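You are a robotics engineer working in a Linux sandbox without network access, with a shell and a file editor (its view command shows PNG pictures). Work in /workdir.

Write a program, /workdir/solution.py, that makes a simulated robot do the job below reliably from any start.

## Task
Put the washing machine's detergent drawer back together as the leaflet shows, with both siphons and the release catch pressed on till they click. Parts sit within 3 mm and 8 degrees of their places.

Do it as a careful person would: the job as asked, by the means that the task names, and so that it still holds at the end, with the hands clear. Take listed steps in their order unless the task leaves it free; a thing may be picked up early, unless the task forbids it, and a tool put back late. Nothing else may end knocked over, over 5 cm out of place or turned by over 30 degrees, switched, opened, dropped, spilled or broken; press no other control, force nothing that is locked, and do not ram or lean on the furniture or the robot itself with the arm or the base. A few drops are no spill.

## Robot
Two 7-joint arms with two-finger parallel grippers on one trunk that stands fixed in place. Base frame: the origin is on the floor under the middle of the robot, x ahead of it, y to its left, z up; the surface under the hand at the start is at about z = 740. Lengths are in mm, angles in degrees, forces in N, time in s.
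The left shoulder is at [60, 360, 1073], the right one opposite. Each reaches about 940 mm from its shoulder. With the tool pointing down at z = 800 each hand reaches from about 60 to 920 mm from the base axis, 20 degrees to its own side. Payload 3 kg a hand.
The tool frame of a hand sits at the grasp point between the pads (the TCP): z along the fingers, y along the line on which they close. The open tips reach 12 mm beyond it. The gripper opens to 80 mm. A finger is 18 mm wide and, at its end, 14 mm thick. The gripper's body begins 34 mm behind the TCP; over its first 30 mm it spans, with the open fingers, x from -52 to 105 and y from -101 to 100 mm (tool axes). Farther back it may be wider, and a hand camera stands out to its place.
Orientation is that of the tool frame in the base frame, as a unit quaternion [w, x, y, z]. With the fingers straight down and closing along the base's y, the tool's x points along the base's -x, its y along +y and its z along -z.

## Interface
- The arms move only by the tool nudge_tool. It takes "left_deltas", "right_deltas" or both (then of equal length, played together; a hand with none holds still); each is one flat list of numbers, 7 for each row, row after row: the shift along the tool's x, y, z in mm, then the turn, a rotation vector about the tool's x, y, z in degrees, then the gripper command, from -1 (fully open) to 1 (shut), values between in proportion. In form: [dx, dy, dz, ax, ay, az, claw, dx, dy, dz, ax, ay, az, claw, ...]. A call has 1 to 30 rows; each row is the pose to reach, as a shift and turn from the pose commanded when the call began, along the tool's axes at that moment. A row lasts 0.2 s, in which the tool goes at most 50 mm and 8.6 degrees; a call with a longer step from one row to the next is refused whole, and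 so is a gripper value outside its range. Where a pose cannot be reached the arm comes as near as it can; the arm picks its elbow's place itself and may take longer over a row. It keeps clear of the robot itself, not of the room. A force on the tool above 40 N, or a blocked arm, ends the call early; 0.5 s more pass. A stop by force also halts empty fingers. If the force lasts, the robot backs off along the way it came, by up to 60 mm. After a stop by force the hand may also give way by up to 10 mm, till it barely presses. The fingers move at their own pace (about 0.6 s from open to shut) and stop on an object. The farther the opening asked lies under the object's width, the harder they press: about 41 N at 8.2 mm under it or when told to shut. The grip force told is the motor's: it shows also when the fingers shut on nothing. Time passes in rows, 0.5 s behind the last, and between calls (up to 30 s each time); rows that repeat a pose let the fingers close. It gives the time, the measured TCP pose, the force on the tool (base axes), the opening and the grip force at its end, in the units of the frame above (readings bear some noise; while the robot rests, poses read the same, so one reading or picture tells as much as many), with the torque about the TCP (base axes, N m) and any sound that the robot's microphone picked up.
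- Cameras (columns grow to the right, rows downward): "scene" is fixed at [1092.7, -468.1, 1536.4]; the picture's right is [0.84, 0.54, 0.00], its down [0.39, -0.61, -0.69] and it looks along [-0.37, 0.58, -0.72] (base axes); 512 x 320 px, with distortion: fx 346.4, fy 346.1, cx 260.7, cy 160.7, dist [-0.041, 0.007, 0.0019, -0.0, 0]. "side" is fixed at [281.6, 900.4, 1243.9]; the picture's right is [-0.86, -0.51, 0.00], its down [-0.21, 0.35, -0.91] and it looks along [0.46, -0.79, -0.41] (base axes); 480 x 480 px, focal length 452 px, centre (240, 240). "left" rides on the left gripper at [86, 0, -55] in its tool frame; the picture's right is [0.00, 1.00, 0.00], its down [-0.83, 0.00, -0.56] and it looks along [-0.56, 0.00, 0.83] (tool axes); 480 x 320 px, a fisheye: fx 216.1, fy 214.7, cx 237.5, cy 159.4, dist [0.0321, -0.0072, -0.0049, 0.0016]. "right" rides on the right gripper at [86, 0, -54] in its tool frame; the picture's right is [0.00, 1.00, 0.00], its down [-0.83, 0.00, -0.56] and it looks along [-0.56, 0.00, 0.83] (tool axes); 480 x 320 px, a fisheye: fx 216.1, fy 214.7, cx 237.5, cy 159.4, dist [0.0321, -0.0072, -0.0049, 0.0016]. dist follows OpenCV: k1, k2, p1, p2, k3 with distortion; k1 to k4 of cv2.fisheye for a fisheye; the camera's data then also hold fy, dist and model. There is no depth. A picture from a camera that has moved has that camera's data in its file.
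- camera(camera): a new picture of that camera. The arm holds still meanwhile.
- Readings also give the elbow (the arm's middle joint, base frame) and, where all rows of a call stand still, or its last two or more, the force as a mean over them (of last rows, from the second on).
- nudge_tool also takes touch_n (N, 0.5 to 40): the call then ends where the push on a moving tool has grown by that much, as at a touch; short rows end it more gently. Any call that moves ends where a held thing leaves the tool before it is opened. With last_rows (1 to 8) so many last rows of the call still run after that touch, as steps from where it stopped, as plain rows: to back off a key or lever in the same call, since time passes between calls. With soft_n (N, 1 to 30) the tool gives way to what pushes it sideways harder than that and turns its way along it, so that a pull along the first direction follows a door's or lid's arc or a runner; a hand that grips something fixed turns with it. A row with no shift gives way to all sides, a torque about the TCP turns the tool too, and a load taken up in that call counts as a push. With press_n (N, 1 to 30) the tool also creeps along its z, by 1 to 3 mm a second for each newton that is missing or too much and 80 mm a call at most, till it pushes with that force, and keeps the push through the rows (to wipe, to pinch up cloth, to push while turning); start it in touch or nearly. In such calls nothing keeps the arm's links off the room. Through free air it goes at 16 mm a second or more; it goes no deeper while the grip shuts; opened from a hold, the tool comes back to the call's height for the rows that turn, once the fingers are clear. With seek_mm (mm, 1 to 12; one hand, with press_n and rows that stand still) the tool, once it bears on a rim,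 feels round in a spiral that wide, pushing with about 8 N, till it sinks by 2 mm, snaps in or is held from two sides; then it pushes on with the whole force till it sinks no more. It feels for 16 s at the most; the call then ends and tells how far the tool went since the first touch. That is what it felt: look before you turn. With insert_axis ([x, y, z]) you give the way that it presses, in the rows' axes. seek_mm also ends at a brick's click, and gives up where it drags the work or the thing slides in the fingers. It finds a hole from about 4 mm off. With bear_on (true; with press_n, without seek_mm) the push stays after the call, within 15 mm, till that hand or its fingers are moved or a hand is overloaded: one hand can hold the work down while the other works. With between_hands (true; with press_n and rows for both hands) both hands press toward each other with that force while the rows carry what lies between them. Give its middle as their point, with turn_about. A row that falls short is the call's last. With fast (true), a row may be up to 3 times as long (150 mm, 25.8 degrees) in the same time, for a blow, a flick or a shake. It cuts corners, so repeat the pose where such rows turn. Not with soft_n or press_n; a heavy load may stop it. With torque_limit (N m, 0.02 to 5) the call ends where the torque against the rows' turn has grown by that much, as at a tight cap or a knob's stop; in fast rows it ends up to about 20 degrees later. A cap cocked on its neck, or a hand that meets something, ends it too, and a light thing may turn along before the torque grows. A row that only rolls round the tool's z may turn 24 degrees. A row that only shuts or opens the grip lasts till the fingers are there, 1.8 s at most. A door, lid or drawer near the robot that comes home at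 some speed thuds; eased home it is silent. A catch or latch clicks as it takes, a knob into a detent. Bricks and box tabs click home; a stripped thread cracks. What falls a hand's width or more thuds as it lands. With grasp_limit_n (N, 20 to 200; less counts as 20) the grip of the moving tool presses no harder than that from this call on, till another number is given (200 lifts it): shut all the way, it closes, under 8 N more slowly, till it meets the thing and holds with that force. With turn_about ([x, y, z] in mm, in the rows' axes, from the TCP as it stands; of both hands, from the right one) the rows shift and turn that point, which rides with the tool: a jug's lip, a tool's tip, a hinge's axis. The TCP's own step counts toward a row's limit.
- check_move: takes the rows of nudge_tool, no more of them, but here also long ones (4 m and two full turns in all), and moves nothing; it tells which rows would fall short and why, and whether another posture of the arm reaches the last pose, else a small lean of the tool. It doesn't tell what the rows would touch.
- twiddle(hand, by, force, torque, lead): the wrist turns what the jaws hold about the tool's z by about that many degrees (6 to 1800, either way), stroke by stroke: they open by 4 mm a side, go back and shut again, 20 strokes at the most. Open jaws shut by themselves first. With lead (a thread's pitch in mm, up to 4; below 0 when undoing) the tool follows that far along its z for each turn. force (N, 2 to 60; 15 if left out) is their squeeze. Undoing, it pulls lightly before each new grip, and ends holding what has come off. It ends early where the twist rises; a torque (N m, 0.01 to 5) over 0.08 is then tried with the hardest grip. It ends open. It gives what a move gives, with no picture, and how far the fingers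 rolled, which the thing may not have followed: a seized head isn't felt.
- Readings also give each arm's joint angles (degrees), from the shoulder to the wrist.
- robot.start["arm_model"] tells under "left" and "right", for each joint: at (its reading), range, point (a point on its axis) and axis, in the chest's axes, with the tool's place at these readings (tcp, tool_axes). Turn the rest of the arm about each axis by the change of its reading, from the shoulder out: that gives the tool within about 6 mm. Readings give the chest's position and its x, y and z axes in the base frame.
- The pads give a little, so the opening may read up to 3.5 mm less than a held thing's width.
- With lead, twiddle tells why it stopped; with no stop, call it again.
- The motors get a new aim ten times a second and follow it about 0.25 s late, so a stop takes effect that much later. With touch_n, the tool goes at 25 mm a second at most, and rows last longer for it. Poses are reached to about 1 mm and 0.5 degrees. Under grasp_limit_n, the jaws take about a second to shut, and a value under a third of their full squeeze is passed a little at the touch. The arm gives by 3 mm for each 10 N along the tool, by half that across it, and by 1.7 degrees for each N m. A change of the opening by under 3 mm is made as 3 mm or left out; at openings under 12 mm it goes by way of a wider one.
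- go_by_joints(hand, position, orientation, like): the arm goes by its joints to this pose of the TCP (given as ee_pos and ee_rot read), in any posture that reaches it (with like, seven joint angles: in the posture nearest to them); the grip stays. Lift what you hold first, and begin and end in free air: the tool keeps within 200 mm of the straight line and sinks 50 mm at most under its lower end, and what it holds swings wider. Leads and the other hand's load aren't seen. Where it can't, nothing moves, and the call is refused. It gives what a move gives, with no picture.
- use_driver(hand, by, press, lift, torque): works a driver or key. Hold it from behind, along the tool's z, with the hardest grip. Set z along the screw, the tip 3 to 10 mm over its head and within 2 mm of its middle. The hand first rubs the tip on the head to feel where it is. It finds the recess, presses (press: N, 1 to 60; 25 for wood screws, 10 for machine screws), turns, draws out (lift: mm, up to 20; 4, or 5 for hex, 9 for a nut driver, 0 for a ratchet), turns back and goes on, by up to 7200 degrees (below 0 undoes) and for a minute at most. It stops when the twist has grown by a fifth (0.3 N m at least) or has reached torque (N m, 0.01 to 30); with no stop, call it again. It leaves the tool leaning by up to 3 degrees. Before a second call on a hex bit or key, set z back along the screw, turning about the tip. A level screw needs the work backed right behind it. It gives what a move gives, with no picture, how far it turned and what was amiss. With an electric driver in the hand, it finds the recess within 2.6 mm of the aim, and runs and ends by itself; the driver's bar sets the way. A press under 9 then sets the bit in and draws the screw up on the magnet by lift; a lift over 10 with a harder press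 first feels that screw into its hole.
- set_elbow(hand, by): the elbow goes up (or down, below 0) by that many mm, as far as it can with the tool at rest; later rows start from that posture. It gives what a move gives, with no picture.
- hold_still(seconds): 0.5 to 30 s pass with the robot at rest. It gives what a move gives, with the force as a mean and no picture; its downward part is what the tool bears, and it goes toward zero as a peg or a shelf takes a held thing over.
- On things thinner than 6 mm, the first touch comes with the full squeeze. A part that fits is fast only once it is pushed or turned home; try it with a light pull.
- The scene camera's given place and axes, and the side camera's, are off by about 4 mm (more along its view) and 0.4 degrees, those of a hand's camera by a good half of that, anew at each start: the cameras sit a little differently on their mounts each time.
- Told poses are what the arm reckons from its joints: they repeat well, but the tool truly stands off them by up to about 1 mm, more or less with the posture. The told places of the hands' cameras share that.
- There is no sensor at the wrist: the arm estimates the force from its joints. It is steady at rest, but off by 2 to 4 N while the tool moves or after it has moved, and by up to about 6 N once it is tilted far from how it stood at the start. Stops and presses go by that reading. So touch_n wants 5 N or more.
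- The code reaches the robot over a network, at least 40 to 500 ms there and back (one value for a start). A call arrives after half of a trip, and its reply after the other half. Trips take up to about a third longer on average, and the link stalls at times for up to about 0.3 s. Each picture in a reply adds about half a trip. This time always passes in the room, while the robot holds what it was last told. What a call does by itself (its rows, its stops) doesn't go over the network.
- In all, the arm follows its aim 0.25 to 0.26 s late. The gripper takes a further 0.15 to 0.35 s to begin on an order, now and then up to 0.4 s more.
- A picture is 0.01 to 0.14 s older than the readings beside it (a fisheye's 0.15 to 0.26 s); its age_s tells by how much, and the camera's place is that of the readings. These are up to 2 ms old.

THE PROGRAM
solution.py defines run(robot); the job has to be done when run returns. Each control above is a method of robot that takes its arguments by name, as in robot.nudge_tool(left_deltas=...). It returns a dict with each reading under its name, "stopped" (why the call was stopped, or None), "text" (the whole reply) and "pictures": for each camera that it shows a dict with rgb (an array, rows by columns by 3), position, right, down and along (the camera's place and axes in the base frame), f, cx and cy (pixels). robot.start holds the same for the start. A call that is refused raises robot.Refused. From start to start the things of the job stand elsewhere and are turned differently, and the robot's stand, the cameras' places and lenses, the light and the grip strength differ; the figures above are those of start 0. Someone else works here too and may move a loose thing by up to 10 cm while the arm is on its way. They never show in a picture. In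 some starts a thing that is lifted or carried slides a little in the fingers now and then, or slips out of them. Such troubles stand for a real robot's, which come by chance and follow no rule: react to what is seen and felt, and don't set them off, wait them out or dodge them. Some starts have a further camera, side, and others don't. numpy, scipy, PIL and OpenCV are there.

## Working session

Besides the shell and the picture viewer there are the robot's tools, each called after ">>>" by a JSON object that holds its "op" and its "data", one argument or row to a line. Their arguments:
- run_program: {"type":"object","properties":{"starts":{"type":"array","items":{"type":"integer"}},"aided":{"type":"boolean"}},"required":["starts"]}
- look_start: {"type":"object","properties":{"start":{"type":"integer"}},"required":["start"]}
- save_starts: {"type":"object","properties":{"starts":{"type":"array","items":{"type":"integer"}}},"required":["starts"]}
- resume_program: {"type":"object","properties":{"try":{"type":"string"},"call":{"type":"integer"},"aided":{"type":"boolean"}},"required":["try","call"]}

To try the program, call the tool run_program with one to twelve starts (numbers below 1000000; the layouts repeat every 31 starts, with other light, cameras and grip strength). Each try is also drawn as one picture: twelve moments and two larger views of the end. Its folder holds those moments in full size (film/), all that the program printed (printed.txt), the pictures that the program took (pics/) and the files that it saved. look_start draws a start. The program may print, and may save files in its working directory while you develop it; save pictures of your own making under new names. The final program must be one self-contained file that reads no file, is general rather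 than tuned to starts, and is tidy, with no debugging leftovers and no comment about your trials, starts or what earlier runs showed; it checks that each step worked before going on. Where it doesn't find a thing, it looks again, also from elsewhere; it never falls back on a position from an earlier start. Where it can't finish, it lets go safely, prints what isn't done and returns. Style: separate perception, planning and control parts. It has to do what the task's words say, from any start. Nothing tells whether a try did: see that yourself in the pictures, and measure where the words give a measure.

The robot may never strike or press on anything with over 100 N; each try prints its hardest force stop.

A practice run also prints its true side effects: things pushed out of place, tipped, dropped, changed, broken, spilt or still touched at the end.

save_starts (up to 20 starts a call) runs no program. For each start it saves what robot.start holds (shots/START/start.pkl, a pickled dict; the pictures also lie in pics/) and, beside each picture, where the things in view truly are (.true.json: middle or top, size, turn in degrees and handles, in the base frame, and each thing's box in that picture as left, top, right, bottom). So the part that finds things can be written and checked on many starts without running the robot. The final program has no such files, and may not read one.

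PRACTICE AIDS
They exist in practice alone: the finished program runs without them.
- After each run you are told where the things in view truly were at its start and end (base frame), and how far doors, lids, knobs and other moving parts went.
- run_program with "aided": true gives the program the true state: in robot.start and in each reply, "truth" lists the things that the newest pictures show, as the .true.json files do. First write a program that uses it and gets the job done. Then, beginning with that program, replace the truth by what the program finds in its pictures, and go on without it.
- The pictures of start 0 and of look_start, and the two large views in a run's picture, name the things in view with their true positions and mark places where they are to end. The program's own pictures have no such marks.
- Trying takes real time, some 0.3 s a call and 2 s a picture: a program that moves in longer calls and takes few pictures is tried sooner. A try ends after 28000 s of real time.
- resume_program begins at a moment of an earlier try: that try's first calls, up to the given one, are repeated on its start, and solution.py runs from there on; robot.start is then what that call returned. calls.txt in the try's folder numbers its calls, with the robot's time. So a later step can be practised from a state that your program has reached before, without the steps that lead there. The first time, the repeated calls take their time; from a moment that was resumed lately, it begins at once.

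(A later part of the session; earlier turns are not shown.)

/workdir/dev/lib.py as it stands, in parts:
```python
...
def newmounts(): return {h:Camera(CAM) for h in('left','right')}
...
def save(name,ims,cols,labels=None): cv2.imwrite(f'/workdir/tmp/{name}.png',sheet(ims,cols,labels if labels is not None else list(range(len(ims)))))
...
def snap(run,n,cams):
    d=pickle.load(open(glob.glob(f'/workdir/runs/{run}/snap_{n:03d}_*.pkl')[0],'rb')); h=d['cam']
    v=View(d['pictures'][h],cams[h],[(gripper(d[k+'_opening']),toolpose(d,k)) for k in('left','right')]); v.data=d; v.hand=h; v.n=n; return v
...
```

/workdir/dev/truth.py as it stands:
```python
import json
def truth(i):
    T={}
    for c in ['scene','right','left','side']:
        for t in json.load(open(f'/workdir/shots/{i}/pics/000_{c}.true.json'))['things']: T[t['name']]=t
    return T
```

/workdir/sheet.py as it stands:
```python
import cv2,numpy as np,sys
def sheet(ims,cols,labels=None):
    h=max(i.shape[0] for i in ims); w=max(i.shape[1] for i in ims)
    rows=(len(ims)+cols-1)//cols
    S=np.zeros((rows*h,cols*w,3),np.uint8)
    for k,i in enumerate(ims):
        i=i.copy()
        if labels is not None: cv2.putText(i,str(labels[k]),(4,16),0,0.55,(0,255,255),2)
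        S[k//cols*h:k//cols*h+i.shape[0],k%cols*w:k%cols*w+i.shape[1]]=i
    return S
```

>>> {"op": "run_program", "data": {
  "starts": [34,36,51],
  "aided": true
}}

```text
start 34: the program ran to its end; ended at 165 s after 102 calls; force stops 0; side effects: none; picture: runs/013_start34/film.png
truly, at the start (base frame, mm): detergent drawer shell middle [736.0, 7.0, 760.0], turned 45.0 degrees; liquid gate middle [777.0, -277.0, 774.0], turned -74.0 degrees; fluff sieve middle [797.0, -344.0, 774.0], turned -74.0 degrees; tab basket middle [567.0, -270.0, 767.0], turned -141.0 degrees; siphon cover middle [828.0, 292.0, 750.0], turned 21.0 degrees; front panel middle [693.0, 455.0, 773.0], turned 155.0 degrees; blue siphon middle [673.0, 260.0, 749.0], turned 6.0 degrees; green siphon middle [682.0, -379.0, 749.0], turned 4.0 degrees; release catch middle [839.0, -182.0, 751.0], turned 12.0 degrees; slotted block middle [787.0, -310.0, 750.0], turned -74.0 degrees
truly, at the end (base frame, mm): detergent drawer shell middle [522.0, 15.0, 760.0], turned 90.0 degrees; liquid gate middle [777.0, -277.0, 774.0], turned -74.0 degrees; fluff sieve middle [797.0, -344.0, 774.0], turned -74.0 degrees; tab basket middle [567.0, -270.0, 767.0], turned -141.0 degrees; siphon cover middle [828.0, 292.0, 750.0], turned 21.0 degrees; front panel middle [693.0, 455.0, 773.0], turned 155.0 degrees; blue siphon middle [500.0, 286.0, 749.0], turned 75.0 degrees; green siphon middle [682.0, -379.0, 749.0], turned 4.0 degrees; release catch middle [839.0, -182.0, 751.0], turned 12.0 degrees
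Setback: the blue siphon is not where it was.
Setback: there is no clear way for the right hand.
Setback: there is no clear way for the right hand.
Setback: there is no clear way for the right hand.
Setback: there is no clear way for the right hand.
Setback: there is no clear way for the right hand.
Setback: there is no clear way for the right hand.
Setback: there is no clear way for the right hand.
Setback: there is no clear way for the right hand.
Setback: there is no clear way for the right hand.
Setback: there is no clear way for the right hand.
Setback: there is no clear way for the right hand.
Setback: there is no clear way for the right hand.
Setback: there is no clear way for the right hand.
Not fitted: blue siphon, green siphon, cover, release catch, sieve, gate, basket, front panel.

start 36: the program ran to its end; ended at 1067 s after 674 calls; force stops 0; side effects: none; picture: runs/013_start36/film.png
truly, at the start (base frame, mm): detergent drawer shell middle [613.0, 23.0, 760.0], turned -15.0 degrees; liquid gate middle [818.0, -261.0, 774.0], turned -82.0 degrees; fluff sieve middle [827.0, -331.0, 774.0], turned -82.0 degrees; tab basket middle [727.0, -178.0, 767.0], turned -59.0 degrees; siphon cover middle [710.0, 234.0, 750.0], turned 163.0 degrees; front panel middle [579.0, 390.0, 773.0], turned -20.0 degrees; blue siphon middle [828.0, 88.0, 749.0], turned 151.0 degrees; green siphon middle [871.0, -116.0, 749.0], turned -18.0 degrees; release catch middle [814.0, -181.0, 751.0], turned -48.0 degrees; slotted block middle [823.0, -296.0, 750.0], turned -82.0 degrees
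truly, at the end (base frame, mm): detergent drawer shell middle [530.0, 7.0, 760.0], turned -43.0 degrees; liquid gate middle [499.0, -32.0, 772.0], turned -43.0 degrees; fluff sieve middle [629.0, -20.0, 772.0], turned -43.0 degrees; tab basket middle [508.0, 95.0, 771.0], turned -43.0 degrees; siphon cover middle [513.0, 23.0, 784.0], turned 137.0 degrees; front panel middle [435.0, 97.0, 774.0], turned -43.0 degrees; blue siphon middle [481.0, 54.0, 759.0], turned 29.0 degrees; green siphon middle [546.0, -8.0, 759.0], turned -156.0 degrees; release catch middle [602.0, -61.0, 779.0], turned -43.0 degrees
Setback: the green siphon is not where it was.
The drawer is put together.

start 51: the program ran to its end; ended at 840 s after 476 calls; force stops 0; side effects: none; picture: runs/013_start51/film.png
truly, at the start (base frame, mm): detergent drawer shell middle [703.0, -78.0, 760.0], turned 81.0 degrees; liquid gate middle [770.0, -275.0, 774.0], turned -88.0 degrees; fluff sieve middle [773.0, -345.0, 774.0], turned -88.0 degrees; tab basket middle [533.0, -242.0, 767.0], turned -69.0 degrees; siphon cover middle [651.0, 372.0, 750.0], turned 136.0 degrees; front panel middle [738.0, 154.0, 773.0], turned 143.0 degrees; blue siphon middle [835.0, -148.0, 749.0], turned 4.0 degrees; green siphon middle [619.0, -440.0, 749.0], turned 87.0 degrees; release catch middle [850.0, -299.0, 751.0], turned -59.0 degrees; slotted block middle [771.0, -310.0, 750.0], turned -88.0 degrees
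truly, at the end (base frame, mm): detergent drawer shell middle [537.0, -3.0, 760.0], turned 51.0 degrees; liquid gate middle [579.0, -29.0, 772.0], turned 51.0 degrees; fluff sieve middle [557.0, 99.0, 773.0], turned 51.0 degrees; tab basket middle [451.0, -31.0, 771.0], turned 51.0 degrees; siphon cover middle [522.0, -21.0, 784.0], turned -129.0 degrees; front panel middle [454.0, -103.0, 774.0], turned 51.0 degrees; blue siphon middle [494.0, -55.0, 759.0], turned 140.0 degrees; green siphon middle [552.0, 14.0, 759.0], turned 71.0 degrees; release catch middle [601.0, 74.0, 779.0], turned 50.0 degrees
Setback: the green siphon is not where it was.
The drawer is put together.
```

View /workdir/runs/013_start36/film.png

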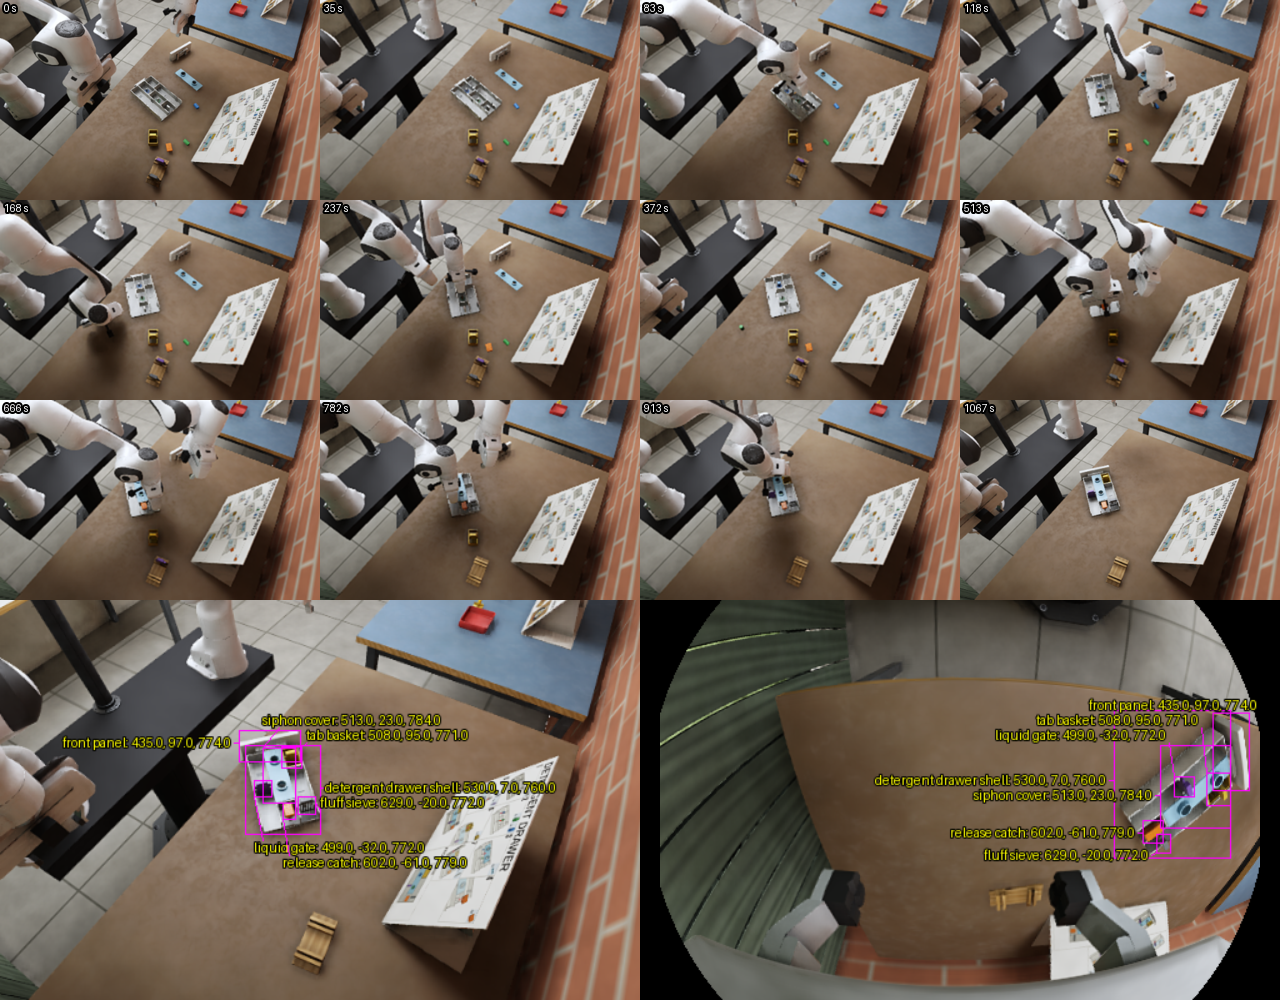

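```bash
cd /workdir && ./lg 013_start34 22 50; tail -22 runs/013_start34/log.txt | head -3 | cut -c1-200; grep "^  \[" runs/013_start34/log.txt | tail -16 | cut -c1-200
```

```text
== advance (shell)
== pick (shell)
-- choose_grasp (shell) -> (Hold(right shell w3) [740.5 11.5 741.2 y45.2 t0.3])
-- track (shell v10) -> True (<23651 c0.83 e0.75> <23551 c0.83 e0.68>) [738.7 11.2 740.4 y45.1 t0.3] err [-1.64 -0.05 0.4 ] tilt 0
-- track (shell v11) -> True (<17130 c0.77 e0.71> <17959 c0.80 e0.36>) [738.2 11.5 740.1 y45.1 t0.2] err [-2.12 0.25 0.1 ] tilt 0
-- choose_place (Hold(right shell w3)) -> ([520.0 20.0 740.1 y90.1 t0.2] False)
== put_down ([520.0 20.0 740.1 y90.1 t0.2])
-- gauge (Hold(right shell w3) (v12) False) -> True (((0.65 661 [ 0.11 1.32 0.01 -0.08 0.22 0.25] [0.05 0.11 0.07 0.04 0.08 0.04]))) [520.0 19.1 744.9 y89.8 t0.3] err [-1.01 -1.96 -0.11] tilt 0
-- track (shell v13) -> True (<10163 c0.60 e0.74> <10313 c0.60 e0.41>) [521.0 20.0 739.6 y90.1 t0.4] err [-1.08 -1.04 -0.41] tilt 0
== advance (blue siphon)
== inspect (blue siphon)
-- track (blue siphon v14) -> True (<127 c0.50 e0.69> <128 c0.50 e0.69> (bore -1 0.83 155.86 0.44)) [687.1 262.0 750.1 y-175.1 t90.1] err [-0.3 0.57 1.09] tilt 90
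== pick (blue siphon)
-- choose_grasp (blue siphon) -> (Hold(left blue siphon w19) [687.1 262.0 750.1 y4.9 t90.1])
-- track (blue siphon v15) -> True (<124 c0.47 e0.57> <145 c0.49 e0.59> (bore -1 0.87 115.34 -0.02)) [690.3 260.5 750.3 y4.1 t90.0] err [ 2.84 -0.82 1.33] tilt 90
-- track (blue siphon v16) -> True (<0 c0.00 e0.43> <-10 c0.00 e0.12> (bore -1 0.99 98.72 -0.16)) [690.2 260.6 750.2 y-2.5 t90.0] err [ 2.77 -0.81 1.16] tilt 90
-- choose_place (Hold(left blue siphon w19)) -> ([520.0 280.0 740.0 y180.0 t0.0] False)
== put_down ([520.0 280.0 740.0 y180.0 t0.0])
-- gauge (Hold(left blue siphon w19) (v17) False) -> True (((0.54 31 [ 1.42 -0.62 0.61 0.1 -1.49 0.06] [2.18 0.31 1.88 0.58 1.36 0.56]))) [520.0 279.0 751.3 y179.8 t1.6] err [-0.44 -0.01 -8.18] tilt 2
-- track (blue siphon v18) -> False (<-41 c0.08 e0.09> <319 c0.81 e0.20>) [520.0 280.0 740.0 y180.0 t0.0] err [20. -6. 5.5] tilt 88
!! SETBACK the blue siphon is not where it was
== advance (blue siphon)
== find (blue siphon)
-- locate (blue siphon (v19 v20) 160) -> True (<266 c0.67 e0.61>) [515.4 283.7 749.5 y-14.7 t90.0] err [1.22 0.6 0.47] tilt 88
== inspect (blue siphon)
-- track (blue siphon v21) -> True (<96 c0.48 e0.62> <102 c0.48 e0.62> (bore 1 0.83 157.56 0.48)) [513.6 284.8 749.6 y169.1 t89.9] err [-0.64 1.51 0.58] tilt 88
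== pick (blue siphon)
-- choose_grasp (blue siphon) -> (Hold(right blue siphon w19) [513.6 284.8 749.6 y169.1 t89.9])
!! SETBACK there is no clear way for the right hand
!! SETBACK there is no clear way for the right hand
== advance (blue siphon)
== pick (blue siphon)
  [87] snap 18 left
  [88] t=134.4 nudge l n=4  [529.0, 281.4, 892.0] F [1.4, 0.7, -1.5] o 79.9 q [5, 41, 2, 90, 6, 110, 6]
  [89] t=138.7 go_by l n=0 {'like': [5.0, 7.0, 0.0, 131.0, -0.0, 41.0, -145.0]} [583.1, 313.9, 935.8] F [1.0, 0.3, 0.7] o 79.9 q [1, 7, 4, 131, -1, 42, -144]
  [90] t=139.5 nudge l n=1  [583.0, 313.8, 935.8] F [0.9, 0.3, 0.7] o 79.9 q [1, 7, 4, 131, -1, 42, -144]
  [91] snap 19 left
  [92] t=140.4 nudge l n=1  [583.0, 313.8, 935.8] F [0.9, 0.3, 0.7] o 79.9 q [1, 7, 4, 131, -1, 42, -144]
  [93] t=145.1 go_by l n=0 {'like': [9.0, -1.0, 0.0, 137.0, 7.0, 57.0, 20.0]} [493.0, 275.0, 948.0] F [1.2, 0.2, 0.9] o 79.9 q [7, -1, 2, 137, 7, 57, 20]
  [94] t=145.8 nudge l n=1  [493.0, 275.0, 947.9] F [1.3, 0.2, 0.9] o 79.9 q [7, -1, 2, 137, 7, 57, 20]
  [95] snap 20 left
  [96] t=147.5 nudge l n=1  [493.0, 275.0, 947.9] F [1.3, 0.3, 0.9] o 79.9 q [7, -1, 2, 137, 7, 57, 20]
  [97] t=152.8 go_by l n=0 {'like': [7.0, 27.0, 1.0, 118.0, 3.0, 60.0, -175.0]} [547.2, 284.3, 821.0] F [1.6, -0.3, 0.6] o 79.9 q [7, 27, 1, 118, 3, 60, -174]
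  [98] t=153.5 nudge l n=1  [548.3, 284.7, 820.9] F [0.2, -0.4, 0.5] o 79.9 q [7, 27, 1, 118, 3, 60, -174]
  [99] snap 21 left
  [100] t=159.5 nudge l n=1  [548.2, 284.7, 820.8] F [0.2, -0.4, 0.5] o 79.9 q [7, 27, 1, 118, 3, 60, -174]
  [101] t=164.1 go_by l n=0 {'like': [-11.0, -34.0, -1.0, 156.0, -0.0, 58.0, -11.0]} [400.1, 430.5, 1040.6] F [0.8, 0.0, -1.0] o 79.9 q [-11, -34, 0, 156, 0, 58, -11]
  [102] t=164.9 nudge l n=1  [400.2, 430.4, 1040.5] F [0.8, 0.1, -1.1] o 79.9 q [-11, -34, 0, 156, 0, 58, -11]
```

```bash
cd /workdir && grep -n "" runs/013_start34/log.txt | grep -A26 "track (blue siphon v16" | cut -d: -f2- | cut -c1-170; cat > dev/v.py <<'E'
exec(open('/workdir/dev/lib.py').read())
run=sys.argv[1]; ims=[]
for n in map(int,sys.argv[2:]):
    v=snap(run,n,newmounts()); ims.append(cv2.resize((255*(v.rgb[...,::-1]/255.)**0.8).astype(np.uint8),None,fx=1.3,fy=1.3,interpolation=cv2.INTER_CUBIC))
save('a',ims,min(3,len(ims)),sys.argv[2:])
E
python dev/v.py 013_start34 16 17 18
```

```text
-- track (blue siphon v16) -> True (<0 c0.00 e0.43> <-10 c0.00 e0.12> (bore -1 0.99 98.72 -0.16)) [690.2 260.6 750.2 y-2.5 t90.0] err [ 2.77 -0.81  1.16] tilt 90 0.1s
  [78] t=116.5 nudge l n=3  [663.0, 258.2, 757.6] F [0.6, -1.0, 0.9] o 18.2 q [25, 43, -11, 125, 15, -16, 9]
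-- choose_place (Hold(left blue siphon w19)) -> ([520.0 280.0 740.0 y180.0 t0.0] False)   2.1s
== put_down ([520.0 280.0 740.0 y180.0 t0.0])
  [79] t=120.9 nudge l n=8  [662.4, 257.4, 917.2] F [1.0, -0.1, -1.3] o 18.2 q [47, 22, -34, 133, 15, 1, 8]
  [80] t=124.3 go_by l n=0 {'like': [6.0, 37.0, 1.0, 92.0, 6.0, 111.0, 6.0]} [527.0, 280.0, 917.6] F [1.4, 0.5, -0.2] o 18.2 q [5, 37, 2, 92, 6, 111, 6]
  [81] t=126.3 nudge l n=7  [527.7, 279.6, 784.9] F [1.6, 1.1, 0.9] o 18.2 q [6, 51, 2, 89, 5, 100, 5]
  [82] snap 17 left
-- gauge (Hold(left blue siphon w19) (v17) False) -> True (((0.54 31 [ 1.42 -0.62  0.61  0.1  -1.49  0.06] [2.18 0.31 1.88 0.58 1.36 0.56]))) [520.0 279.0 751.3 y179.8 t1
  [83] t=127.8 nudge l n=4  [528.4, 280.3, 778.0] F [1.5, 1.2, 1.7] o 18.2 q [5, 53, 2, 87, 5, 101, 5]
  [84] t=129.1 nudge l n=4  [528.6, 280.5, 771.8] F [1.8, 0.8, 1.4] o 18.2 q [5, 54, 2, 86, 5, 101, 5]
  [85] t=130.7 nudge l n=3  [528.6, 280.5, 771.7] F [1.7, 0.8, 1.3] o 28.1 q [5, 54, 2, 86, 5, 101, 5]
  [86] t=132.2 nudge l n=5  [529.0, 280.9, 816.9] F [1.6, 2.0, -0.9] o 28.1 q [5, 49, 2, 89, 5, 104, 6]
  [87] snap 18 left
-- track (blue siphon v18) -> False (<-41 c0.08 e0.09> <319 c0.81 e0.20>) [520.0 280.0 740.0 y180.0 t0.0] err [20.  -6.   5.5] tilt 88 0.1s
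!! SETBACK the blue siphon is not where it was
== advance (blue siphon)
== find (blue siphon)
  [88] t=134.4 nudge l n=4  [529.0, 281.4, 892.0] F [1.4, 0.7, -1.5] o 79.9 q [5, 41, 2, 90, 6, 110, 6]
  [89] t=138.7 go_by l n=0 {'like': [5.0, 7.0, 0.0, 131.0, -0.0, 41.0, -145.0]} [583.1, 313.9, 935.8] F [1.0, 0.3, 0.7] o 79.9 q [1, 7, 4, 131, -1, 42, -144]
  [90] t=139.5 nudge l n=1  [583.0, 313.8, 935.8] F [0.9, 0.3, 0.7] o 79.9 q [1, 7, 4, 131, -1, 42, -144]
  [91] snap 19 left
  [92] t=140.4 nudge l n=1  [583.0, 313.8, 935.8] F [0.9, 0.3, 0.7] o 79.9 q [1, 7, 4, 131, -1, 42, -144]
  [93] t=145.1 go_by l n=0 {'like': [9.0, -1.0, 0.0, 137.0, 7.0, 57.0, 20.0]} [493.0, 275.0, 948.0] F [1.2, 0.2, 0.9] o 79.9 q [7, -1, 2, 137, 7, 57, 20]
  [94] t=145.8 nudge l n=1  [493.0, 275.0, 947.9] F [1.3, 0.2, 0.9] o 79.9 q [7, -1, 2, 137, 7, 57, 20]
  [95] snap 20 left
-- locate (blue siphon (v19 v20) 160) -> True (<266 c0.67 e0.61>) [515.4 283.7 749.5 y-14.7 t90.0] err [1.22 0.6  0.47] tilt 88 0.4s
```

```bash
cd /workdir && W=250 ./lg 013_start36 30 200 | grep -v "^== line_up\|^== advance\|choose_\|^== pick\|^== push" | sed 's/Hold(\([a-z]\)[a-z]* /H(\1 /; s/\[\([-0-9. ]*\)\] \[[0-9. ]*\])/[\1])/g' | cut -c1-215 | head -75
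```

```text
-- track (shell v13) -> True (<22870 c0.76 e0.75> <22862 c0.76 e0.44>) [540.2 -0.2 738.0 y-45.4 t0.2] err [-1.04 1.12 -2.05] tilt 0
== inspect (blue siphon)
-- track (blue siphon v14) -> True (<336 c0.69 e0.79> <341 c0.70 e0.79> (bore 1 0.85 161.63 0.55)) [816.4 94.1 748.3 y152.6 t90.0] err [ 1.03 -0.94 -0.66] tilt 90
-- track (blue siphon v15) -> True (<545 c0.77 e0.72> <545 c0.77 e0.72> (bore 1 0.74 114.31 0.51)) [816.7 94.4 748.2 y151.1 t90.0] err [ 1.34 -0.67 -0.79] tilt 90
-- track (blue siphon v16) -> True (<517 c0.77 e0.68> <521 c0.78 e0.67> (bore 1 0.93 90.80 0.48)) [817.5 93.7 748.5 y151.0 t90.1] err [ 2.17 -1.39 -0.54] tilt 90
== put_down ([427.4 -192.8 749.5 y-30.0 t90.0])
-- gauge (H(l blue siphon w19) (v17) False) -> True (((0.70 84 [ 1.37 -0.24 -0.37 -0.01 0.29 -0.08]))) [426.2 -192.6 767.8 y172.1 t90.3] err [ 1.83 -0.82 -1.26] tilt 90
-- track (blue siphon v18) -> True (<509 c0.74 e0.24> <518 c0.74 e0.67> (bore 1 0.73 109.96 0.49)) [424.0 -194.3 749.3 y-31.7 t90.0] err [ 0.47 -0.6 0.32] tilt 88
-- track (blue siphon v19) -> True (<-77 c0.35 e0.65> <56 c0.43 e0.32> (bore -1 0.88 116.43 -0.01)) [422.8 -195.3 749.1 y-31.0 t89.9] err [-0.7 -1.65 0.14] tilt 88
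-- track (blue siphon v20) -> True (<0 c0.00 e0.56> <0 c0.00 e0.15> (bore -1 0.99 102.16 -0.03)) [422.6 -195.2 749.1 y-31.0 t89.9] err [-0.94 -1.63 0.13] tilt 88
== put_down ([460.0 -240.0 740.0 y180.0 t0.0])
-- gauge (H(r blue siphon w19) (v21) False) -> True (((0.51 29 [ 0.96 0.9 0.87 -0.17 -2.01 -0.13]))) [460.0 -239.4 750.7 y-180.0 t2.0] err [-1.47 1.64 -5.76] tilt 3
-- track (blue siphon v22) -> True (<210 c0.81 e0.65> <214 c0.83 e0.66> (bore -1 1.00 151.34 -0.03)) [464.1 -237.8 740.0 y180.0 t0.0] err [-1.85 1.25 0.48] tilt 0
-- track (blue siphon v23) -> True (<366 c0.71 e0.60> <365 c0.71 e0.60> (bore -1 0.76 131.90 -0.05)) [465.8 -238.5 739.9 y-135.0 t0.0] err [-0.22 0.49 0.36] tilt 0
-- track (blue siphon v24) -> True (<478 c0.68 e0.53> <490 c0.69 e0.52> (bore -1 0.55 103.52 0.08)) [465.6 -238.9 739.7 y-135.0 t0.1] err [-0.39 0.15 0.19] tilt 0
== insert ([488.6 52.2 741.8 y-135.4 t0.2])
-- gauge (H(l blue siphon w19) (v25 v26) True) -> True (((0.57 88 [-1.18 -0.77 1.91 0.2 -0.46 -0. ]) (0.69 1607 [ 0.33 -1.45 0.14 0.12 -0.22 0. ]))) [487.1 51.5 781.9 y-135.6 t0.5]
-- gauge (H(l blue siphon w19) (v27 v28) True) -> True (((0.48 86 [-0.15 -0.14 0.15 -0.02 -0.09 0. ]) (0.66 1510 [-0.17 0.09 0.17 0.05 -0.18 0.03]))) [488.8 50.8 770.8 y-135.1 t0.2
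-- misfit (blue siphon (v29 v30)) -> (0.69 0.25) (((0.46 105 [-0.52 -0.02 -0.97 -0.08 -0.14 -0. ]) (0.65 1598 [ 0.72 0.17 0.17 0.1 -0.04 -0.25]))) [489.5 50.8 741.7 y-135.6 t0.6] err [-0.
-- insert ([488.6 52.2 741.8 y-135.4 t0.2]) -> None (((0.46 105 [-0.52 -0.02 -0.97 -0.08 -0.14 -0. ]) (0.65 1598 [ 0.72 0.17 0.17 0.1 -0.04 -0.25])) (0.69 0.25))
== inspect (green siphon)
-- track (green siphon v31) -> True (<609 c0.92 e0.65> <615 c0.93 e0.66> (bore -1 0.85 160.84 -0.00)) [885.7 -119.8 748.9 y161.8 t89.9] err [ 0.93 0.77 -0.08] tilt 90
-- track (green siphon v32) -> True (<770 c0.93 e0.64> <777 c0.94 e0.66> (bore -1 0.88 117.75 -0.01)) [886.5 -120.0 748.8 y161.5 t89.9] err [ 1.76 0.62 -0.17] tilt 90
-- track (green siphon v33) -> True (<0 c0.00 e0.48> <0 c0.00 e0.10> (bore -1 0.99 102.07 -0.02)) [886.0 -119.7 748.4 y161.3 t89.9] err [ 1.32 1.01 -0.61] tilt 90
== put_down ([460.0 -240.0 740.0 y180.0 t0.0])
-- gauge (H(r green siphon w19) (v34) False) -> True (((0.45 27 [-2.82 0.94 -1.34 -0.24 2.15 -0.09]))) [456.5 -239.4 746.0 y179.8 t2.1] err [ -4. 1.57 -12.55] tilt 1
-- track (green siphon v35) -> False (<-201 c-0.24 e0.10> <291 c0.67 e0.22>) [460.0 -240.0 740.0 y180.0 t0.0] err [-24. 8. 5.5] tilt 88
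!! SETBACK the green siphon is not where it was
== find (green siphon)
-- locate (green siphon (v36 v37) 160) -> True (<401 c0.79 e0.64>) [469.1 -243.2 749.3 y-19.3 t90.0] err [-1.33 -0.32 0.34] tilt 88
== inspect (green siphon)
-- track (green siphon v38) -> True (<471 c0.79 e0.67> <469 c0.79 e0.67> (bore -1 0.84 158.93 0.05)) [469.6 -244.4 749.1 y-20.3 t90.0] err [-0.85 -1.46 0.13] tilt 88
-- track (green siphon v39) -> True (<658 c0.92 e0.73> <658 c0.92 e0.73> (bore 1 0.70 161.21 0.27)) [470.1 -242.6 749.0 y-20.0 t90.0] err [-0.29 0.41 0.03] tilt 88
-- track (green siphon v40) -> True (<671 c0.81 e0.62> <677 c0.81 e0.62> (bore -1 0.87 116.22 0.00)) [469.4 -244.3 748.8 y-20.2 t89.9] err [-0.98 -1.35 -0.19] tilt 88
-- track (green siphon v41) -> True (<0 c0.00 e0.56> <0 c0.00 e0.16> (bore -1 1.00 101.82 -0.01)) [469.0 -244.4 748.9 y-20.4 t89.9] err [-1.44 -1.49 -0.08] tilt 88
== put_down ([480.0 -260.0 740.0 y180.0 t0.0])
-- gauge (H(r green siphon w19) (v42) False) -> True (((0.47 27 [-0.02 0.88 0.95 -0.11 -0.75 -0.04]))) [479.9 -259.1 753.6 y-180.0 t0.8] err [-1.26 1.9 -3.86] tilt 3
-- track (green siphon v43) -> True (<296 c0.93 e0.64> <293 c0.91 e0.66> (bore -1 1.00 148.53 -0.03)) [480.3 -259.4 740.0 y180.0 t0.0] err [-1.66 1.56 0.49] tilt 0
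-- track (green siphon v44) -> True (<550 c0.87 e0.61> <544 c0.86 e0.61> (bore -1 0.76 132.08 -0.02)) [481.7 -260.4 739.9 y-135.0 t0.0] err [-0.33 0.65 0.42] tilt 0
-- track (green siphon v45) -> True (<738 c0.83 e0.49> <744 c0.84 e0.48> (bore -1 0.55 102.10 0.02)) [481.7 -260.3 739.7 y-135.0 t0.0] err [-0.33 0.74 0.21] tilt 0
== insert ([552.7 -13.1 742.5 y-135.7 t0.4])
-- gauge (H(l green siphon w19) (v46 v47) True) -> True (((0.54 85 [-0.39 -0.29 1.31 0.08 -2.12 0. ]) (0.65 1635 [ 0.04 0.18 -0.07 -0.02 0.05 -0.01]))) [550.9 -13.8 783.3 y-135.6 t1.7]
-- gauge (H(l green siphon w19) (v48 v49) True) -> True (((0.45 87 [-0.59 -0.21 0.5 0.02 0.31 0. ]) (0.67 1556 [ 0.01 0.15 -0.1 -0.03 0.09 0. ]))) [552.4 -12.8 771.0 y-136.0 t0.7] er
-- misfit (green siphon (v50 v51)) -> (0.45 0.53) (((0.49 110 [ 0.08 0.65 -0.2 -0.24 0.43 -0. ]) (0.66 1649 [-0.11 -0.26 -0.05 0.03 -0.05 -0.03]))) [552.7 -13.0 742.6 y-135.7 t0.3] err [-0
-- insert ([552.7 -13.1 742.5 y-135.7 t0.4]) -> None (((0.49 110 [ 0.08 0.65 -0.2 -0.24 0.43 -0. ]) (0.66 1649 [-0.11 -0.26 -0.05 0.03 -0.05 -0.03])) (0.45 0.53))
-- track (cover v52) -> True (<6788 c0.88 e0.78> <6789 c0.88 e0.77>) [710.0 232.9 738.4 y-17.3 t0.1] err [-0.03 -1.12 -1.58] tilt 0
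-- track (cover v53) -> True (<5486 c0.89 e0.61> <5486 c0.89 e0.61>) [710.0 232.8 738.7 y-17.1 t0.3] err [ 0.01 -1.14 -1.31] tilt 0
== insert ([521.0 19.1 771.1 y-45.7 t0.3])
-- gauge (H(l cover w31) (v54 v55) True) -> True (((0.57 697 [-0.61 -0.63 0.52 0.31 0.02 0.32]) (0.57 1354 [-0.13 -0.12 0.09 0.12 -0.1 0.07]))) [520.6 19.4 795.9 y-46.0 t0.2] err [-1.4
-- gauge (H(l cover w31) (v56 v57) True) -> True (((0.58 697 [-0.07 -0.08 -0.13 -0.18 0.04 -0.03]) (0.60 1373 [-0.23 0.07 0.13 -0.07 0.1 -0.06]))) [520.8 19.5 783.4 y-45.5 t0.7] err 
-- misfit (cover (v58 v59)) -> (1.18 0.53) (((0.69 554 [-0.23 0.63 0.79 0.16 0.39 0.26]) (0.61 1379 [ 0.37 -0.52 0.06 -0.09 -0.11 0.1 ]))) [520.6 19.1 772.3 y-45.3 t0.0] err [-0.43 0.13 
-- insert ([521.0 19.1 771.1 y-45.7 t0.3]) -> None (((0.69 554 [-0.23 0.63 0.79 0.16 0.39 0.26]) (0.61 1379 [ 0.37 -0.52 0.06 -0.09 -0.11 0.1 ])) (1.18 0.53))
-- track (release catch v60) -> True (<-568 c0.14 e0.61> <-546 c0.15 e0.40>) [812.9 -182.5 739.1 y132.0 t0.1] err [-1.07 -1.52 -0.93] tilt 0
-- track (release catch v61) -> True (<-469 c0.23 e0.37> <-445 c-0.11 e0.14>) [813.1 -182.5 739.0 y131.6 t0.1] err [-0.91 -1.48 -0.98] tilt 0
== insert ([606.7 -69.0 767.0 y134.4 t0.4])
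-- gauge (H(r release catch w26) (v62 v63) True) -> True (((0.60 116 [-0.56 0.76 1.06 0.04 -2.12 0.02]) (0.66 960 [-1.05 0.09 -0.09 -0.1 0.34 -0.09]))) [604.5 -68.7 795.9 y134.3 t1.9]
-- gauge (H(r release catch w26) (v64 v65) True) -> True (((0.57 105 [-0.02 0.49 0.08 0.04 1.04 0.11]) (0.67 891 [-0.35 -0.09 0.01 -0. 0.21 -0.1 ]))) [605.6 -69.6 783.6 y134.3 t1.0] er
-- misfit (release catch (v66 v67)) -> (1.33 0.94) (((0.66 225 [-0.44 0.43 -1.59 0.31 0.96 -0.34]) (0.70 1054 [-0.18 -0.17 -0.04 -0.17 -0.04 0.23]))) [604.6 -68.8 765.4 y134.1 t0.9] err [
-- insert ([606.7 -69.0 767.0 y134.4 t0.4]) -> None (((0.66 225 [-0.44 0.43 -1.59 0.31 0.96 -0.34]) (0.70 1054 [-0.18 -0.17 -0.04 -0.17 -0.04 0.23])) (1.33 0.94))
-- track (sieve v68) -> True (<576 c0.84 e0.58> <578 c0.84 e0.57>) [824.6 -329.1 745.4 y98.2 t0.1] err [-2.39 1.88 -0.14] tilt 0
-- track (sieve v69) -> True (<667 c0.73 e0.48> <665 c0.74 e0.38>) [824.2 -328.9 745.2 y97.9 t0.1] err [-2.75 2.16 -0.26] tilt 0
== insert ([633.9 -28.5 741.4 y134.4 t0.3])
-- gauge (H(r sieve w12) (v70 v71) True) -> True (((0.61 156 [-0.84 0.64 0.56 0.58 -0.66 -0.2 ]) (0.71 932 [ 1. 1.12 -0.02 -0.02 -0.06 0.02]))) [635.4 -27.1 795.7 y134.4 t0.9] err
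-- gauge (H(r sieve w12) (v72 v73) True) -> True (((0.63 156 [-1.56 0.27 1.24 0.36 1.67 -0.28]) (0.68 824 [-0.27 -0.18 -0.09 -0.07 0.02 0.05]))) [634.8 -27.5 785.9 y134.7 t1.9] err
-- misfit (sieve (v74 v75)) -> (5.55 0.95) (((0.43 142 [-0.97 -0.79 1.39 0.11 -0.19 -0.84]) (0.70 826 [ 0.56 0.64 -0.06 -0.02 -0.05 0.12]))) [634.5 -27.2 746.8 y133.8 t0.5] err [-1.73 -0
-- insert ([633.9 -28.5 741.4 y134.4 t0.3]) -> None (((0.43 142 [-0.97 -0.79 1.39 0.11 -0.19 -0.84]) (0.70 826 [ 0.56 0.64 -0.06 -0.02 -0.05 0.12])) (5.55 0.95))
-- track (sieve v76) -> True (<-2 c0.37 e0.40> <40 c0.68 e0.21>) [633.6 -27.1 746.8 y134.7 t0.5] err [-2.67 -0.05 2.28] tilt 1
-- track (sieve v77) -> False (<-77 c0.30 e0.25> <21 c0.30 e0.17>) [633.6 -27.1 746.8 y134.7 t0.5] err [-2.67 -0.05 2.28] tilt 1
-- track (sieve v78) -> True (<-4 c0.36 e0.36> <43 c0.67 e0.20>) [633.4 -27.2 746.8 y134.5 t0.5] err [-2.8 -0.11 2.27] tilt 1
== insert ([635.3 -26.6 741.4 y134.6 t0.4])
-- gauge (H(r sieve w12) (v79 v80) True) -> True (((0.64 156 [-1.53 0.66 1.92 0.17 0.9 0.44]) (0.65 901 [-1.08 0.86 0.15 -0.01 0.03 0.31]))) [635.7 -25.7 794.7 y134.1 t1.1] err [-1.
-- gauge (H(r sieve w12) (v81 v82) True) -> True (((0.59 156 [-1.99 0.28 1.98 -0.01 1.35 -0.04]) (0.68 824 [-0.63 0.42 0.01 0.04 0.01 -0.07]))) [634.7 -24.2 781.3 y134.7 t1.7] err
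-- misfit (sieve (v83 v84)) -> (6.30 0.97) (((0.35 146 [ 0.82 0.3 -1.39 -0.89 -0.26 -0.33]) (0.68 833 [-0.39 -0.56 -0.02 -0.03 0.06 -0.29]))) [634.2 -26.0 747.6 y134.3 t1.2] err [-0. 1.63 3
-- insert ([635.3 -26.6 741.4 y134.6 t0.4]) -> None (((0.35 146 [ 0.82 0.3 -1.39 -0.89 -0.26 -0.33]) (0.68 833 [-0.39 -0.56 -0.02 -0.03 0.06 -0.29])) (6.30 0.97))
-- track (sieve v85) -> True (<-42 c0.26 e0.35> <37 c0.68 e0.24>) [632.1 -26.3 747.5 y134.8 t1.2] err [-2.09 1.27 3.01] tilt 0
```

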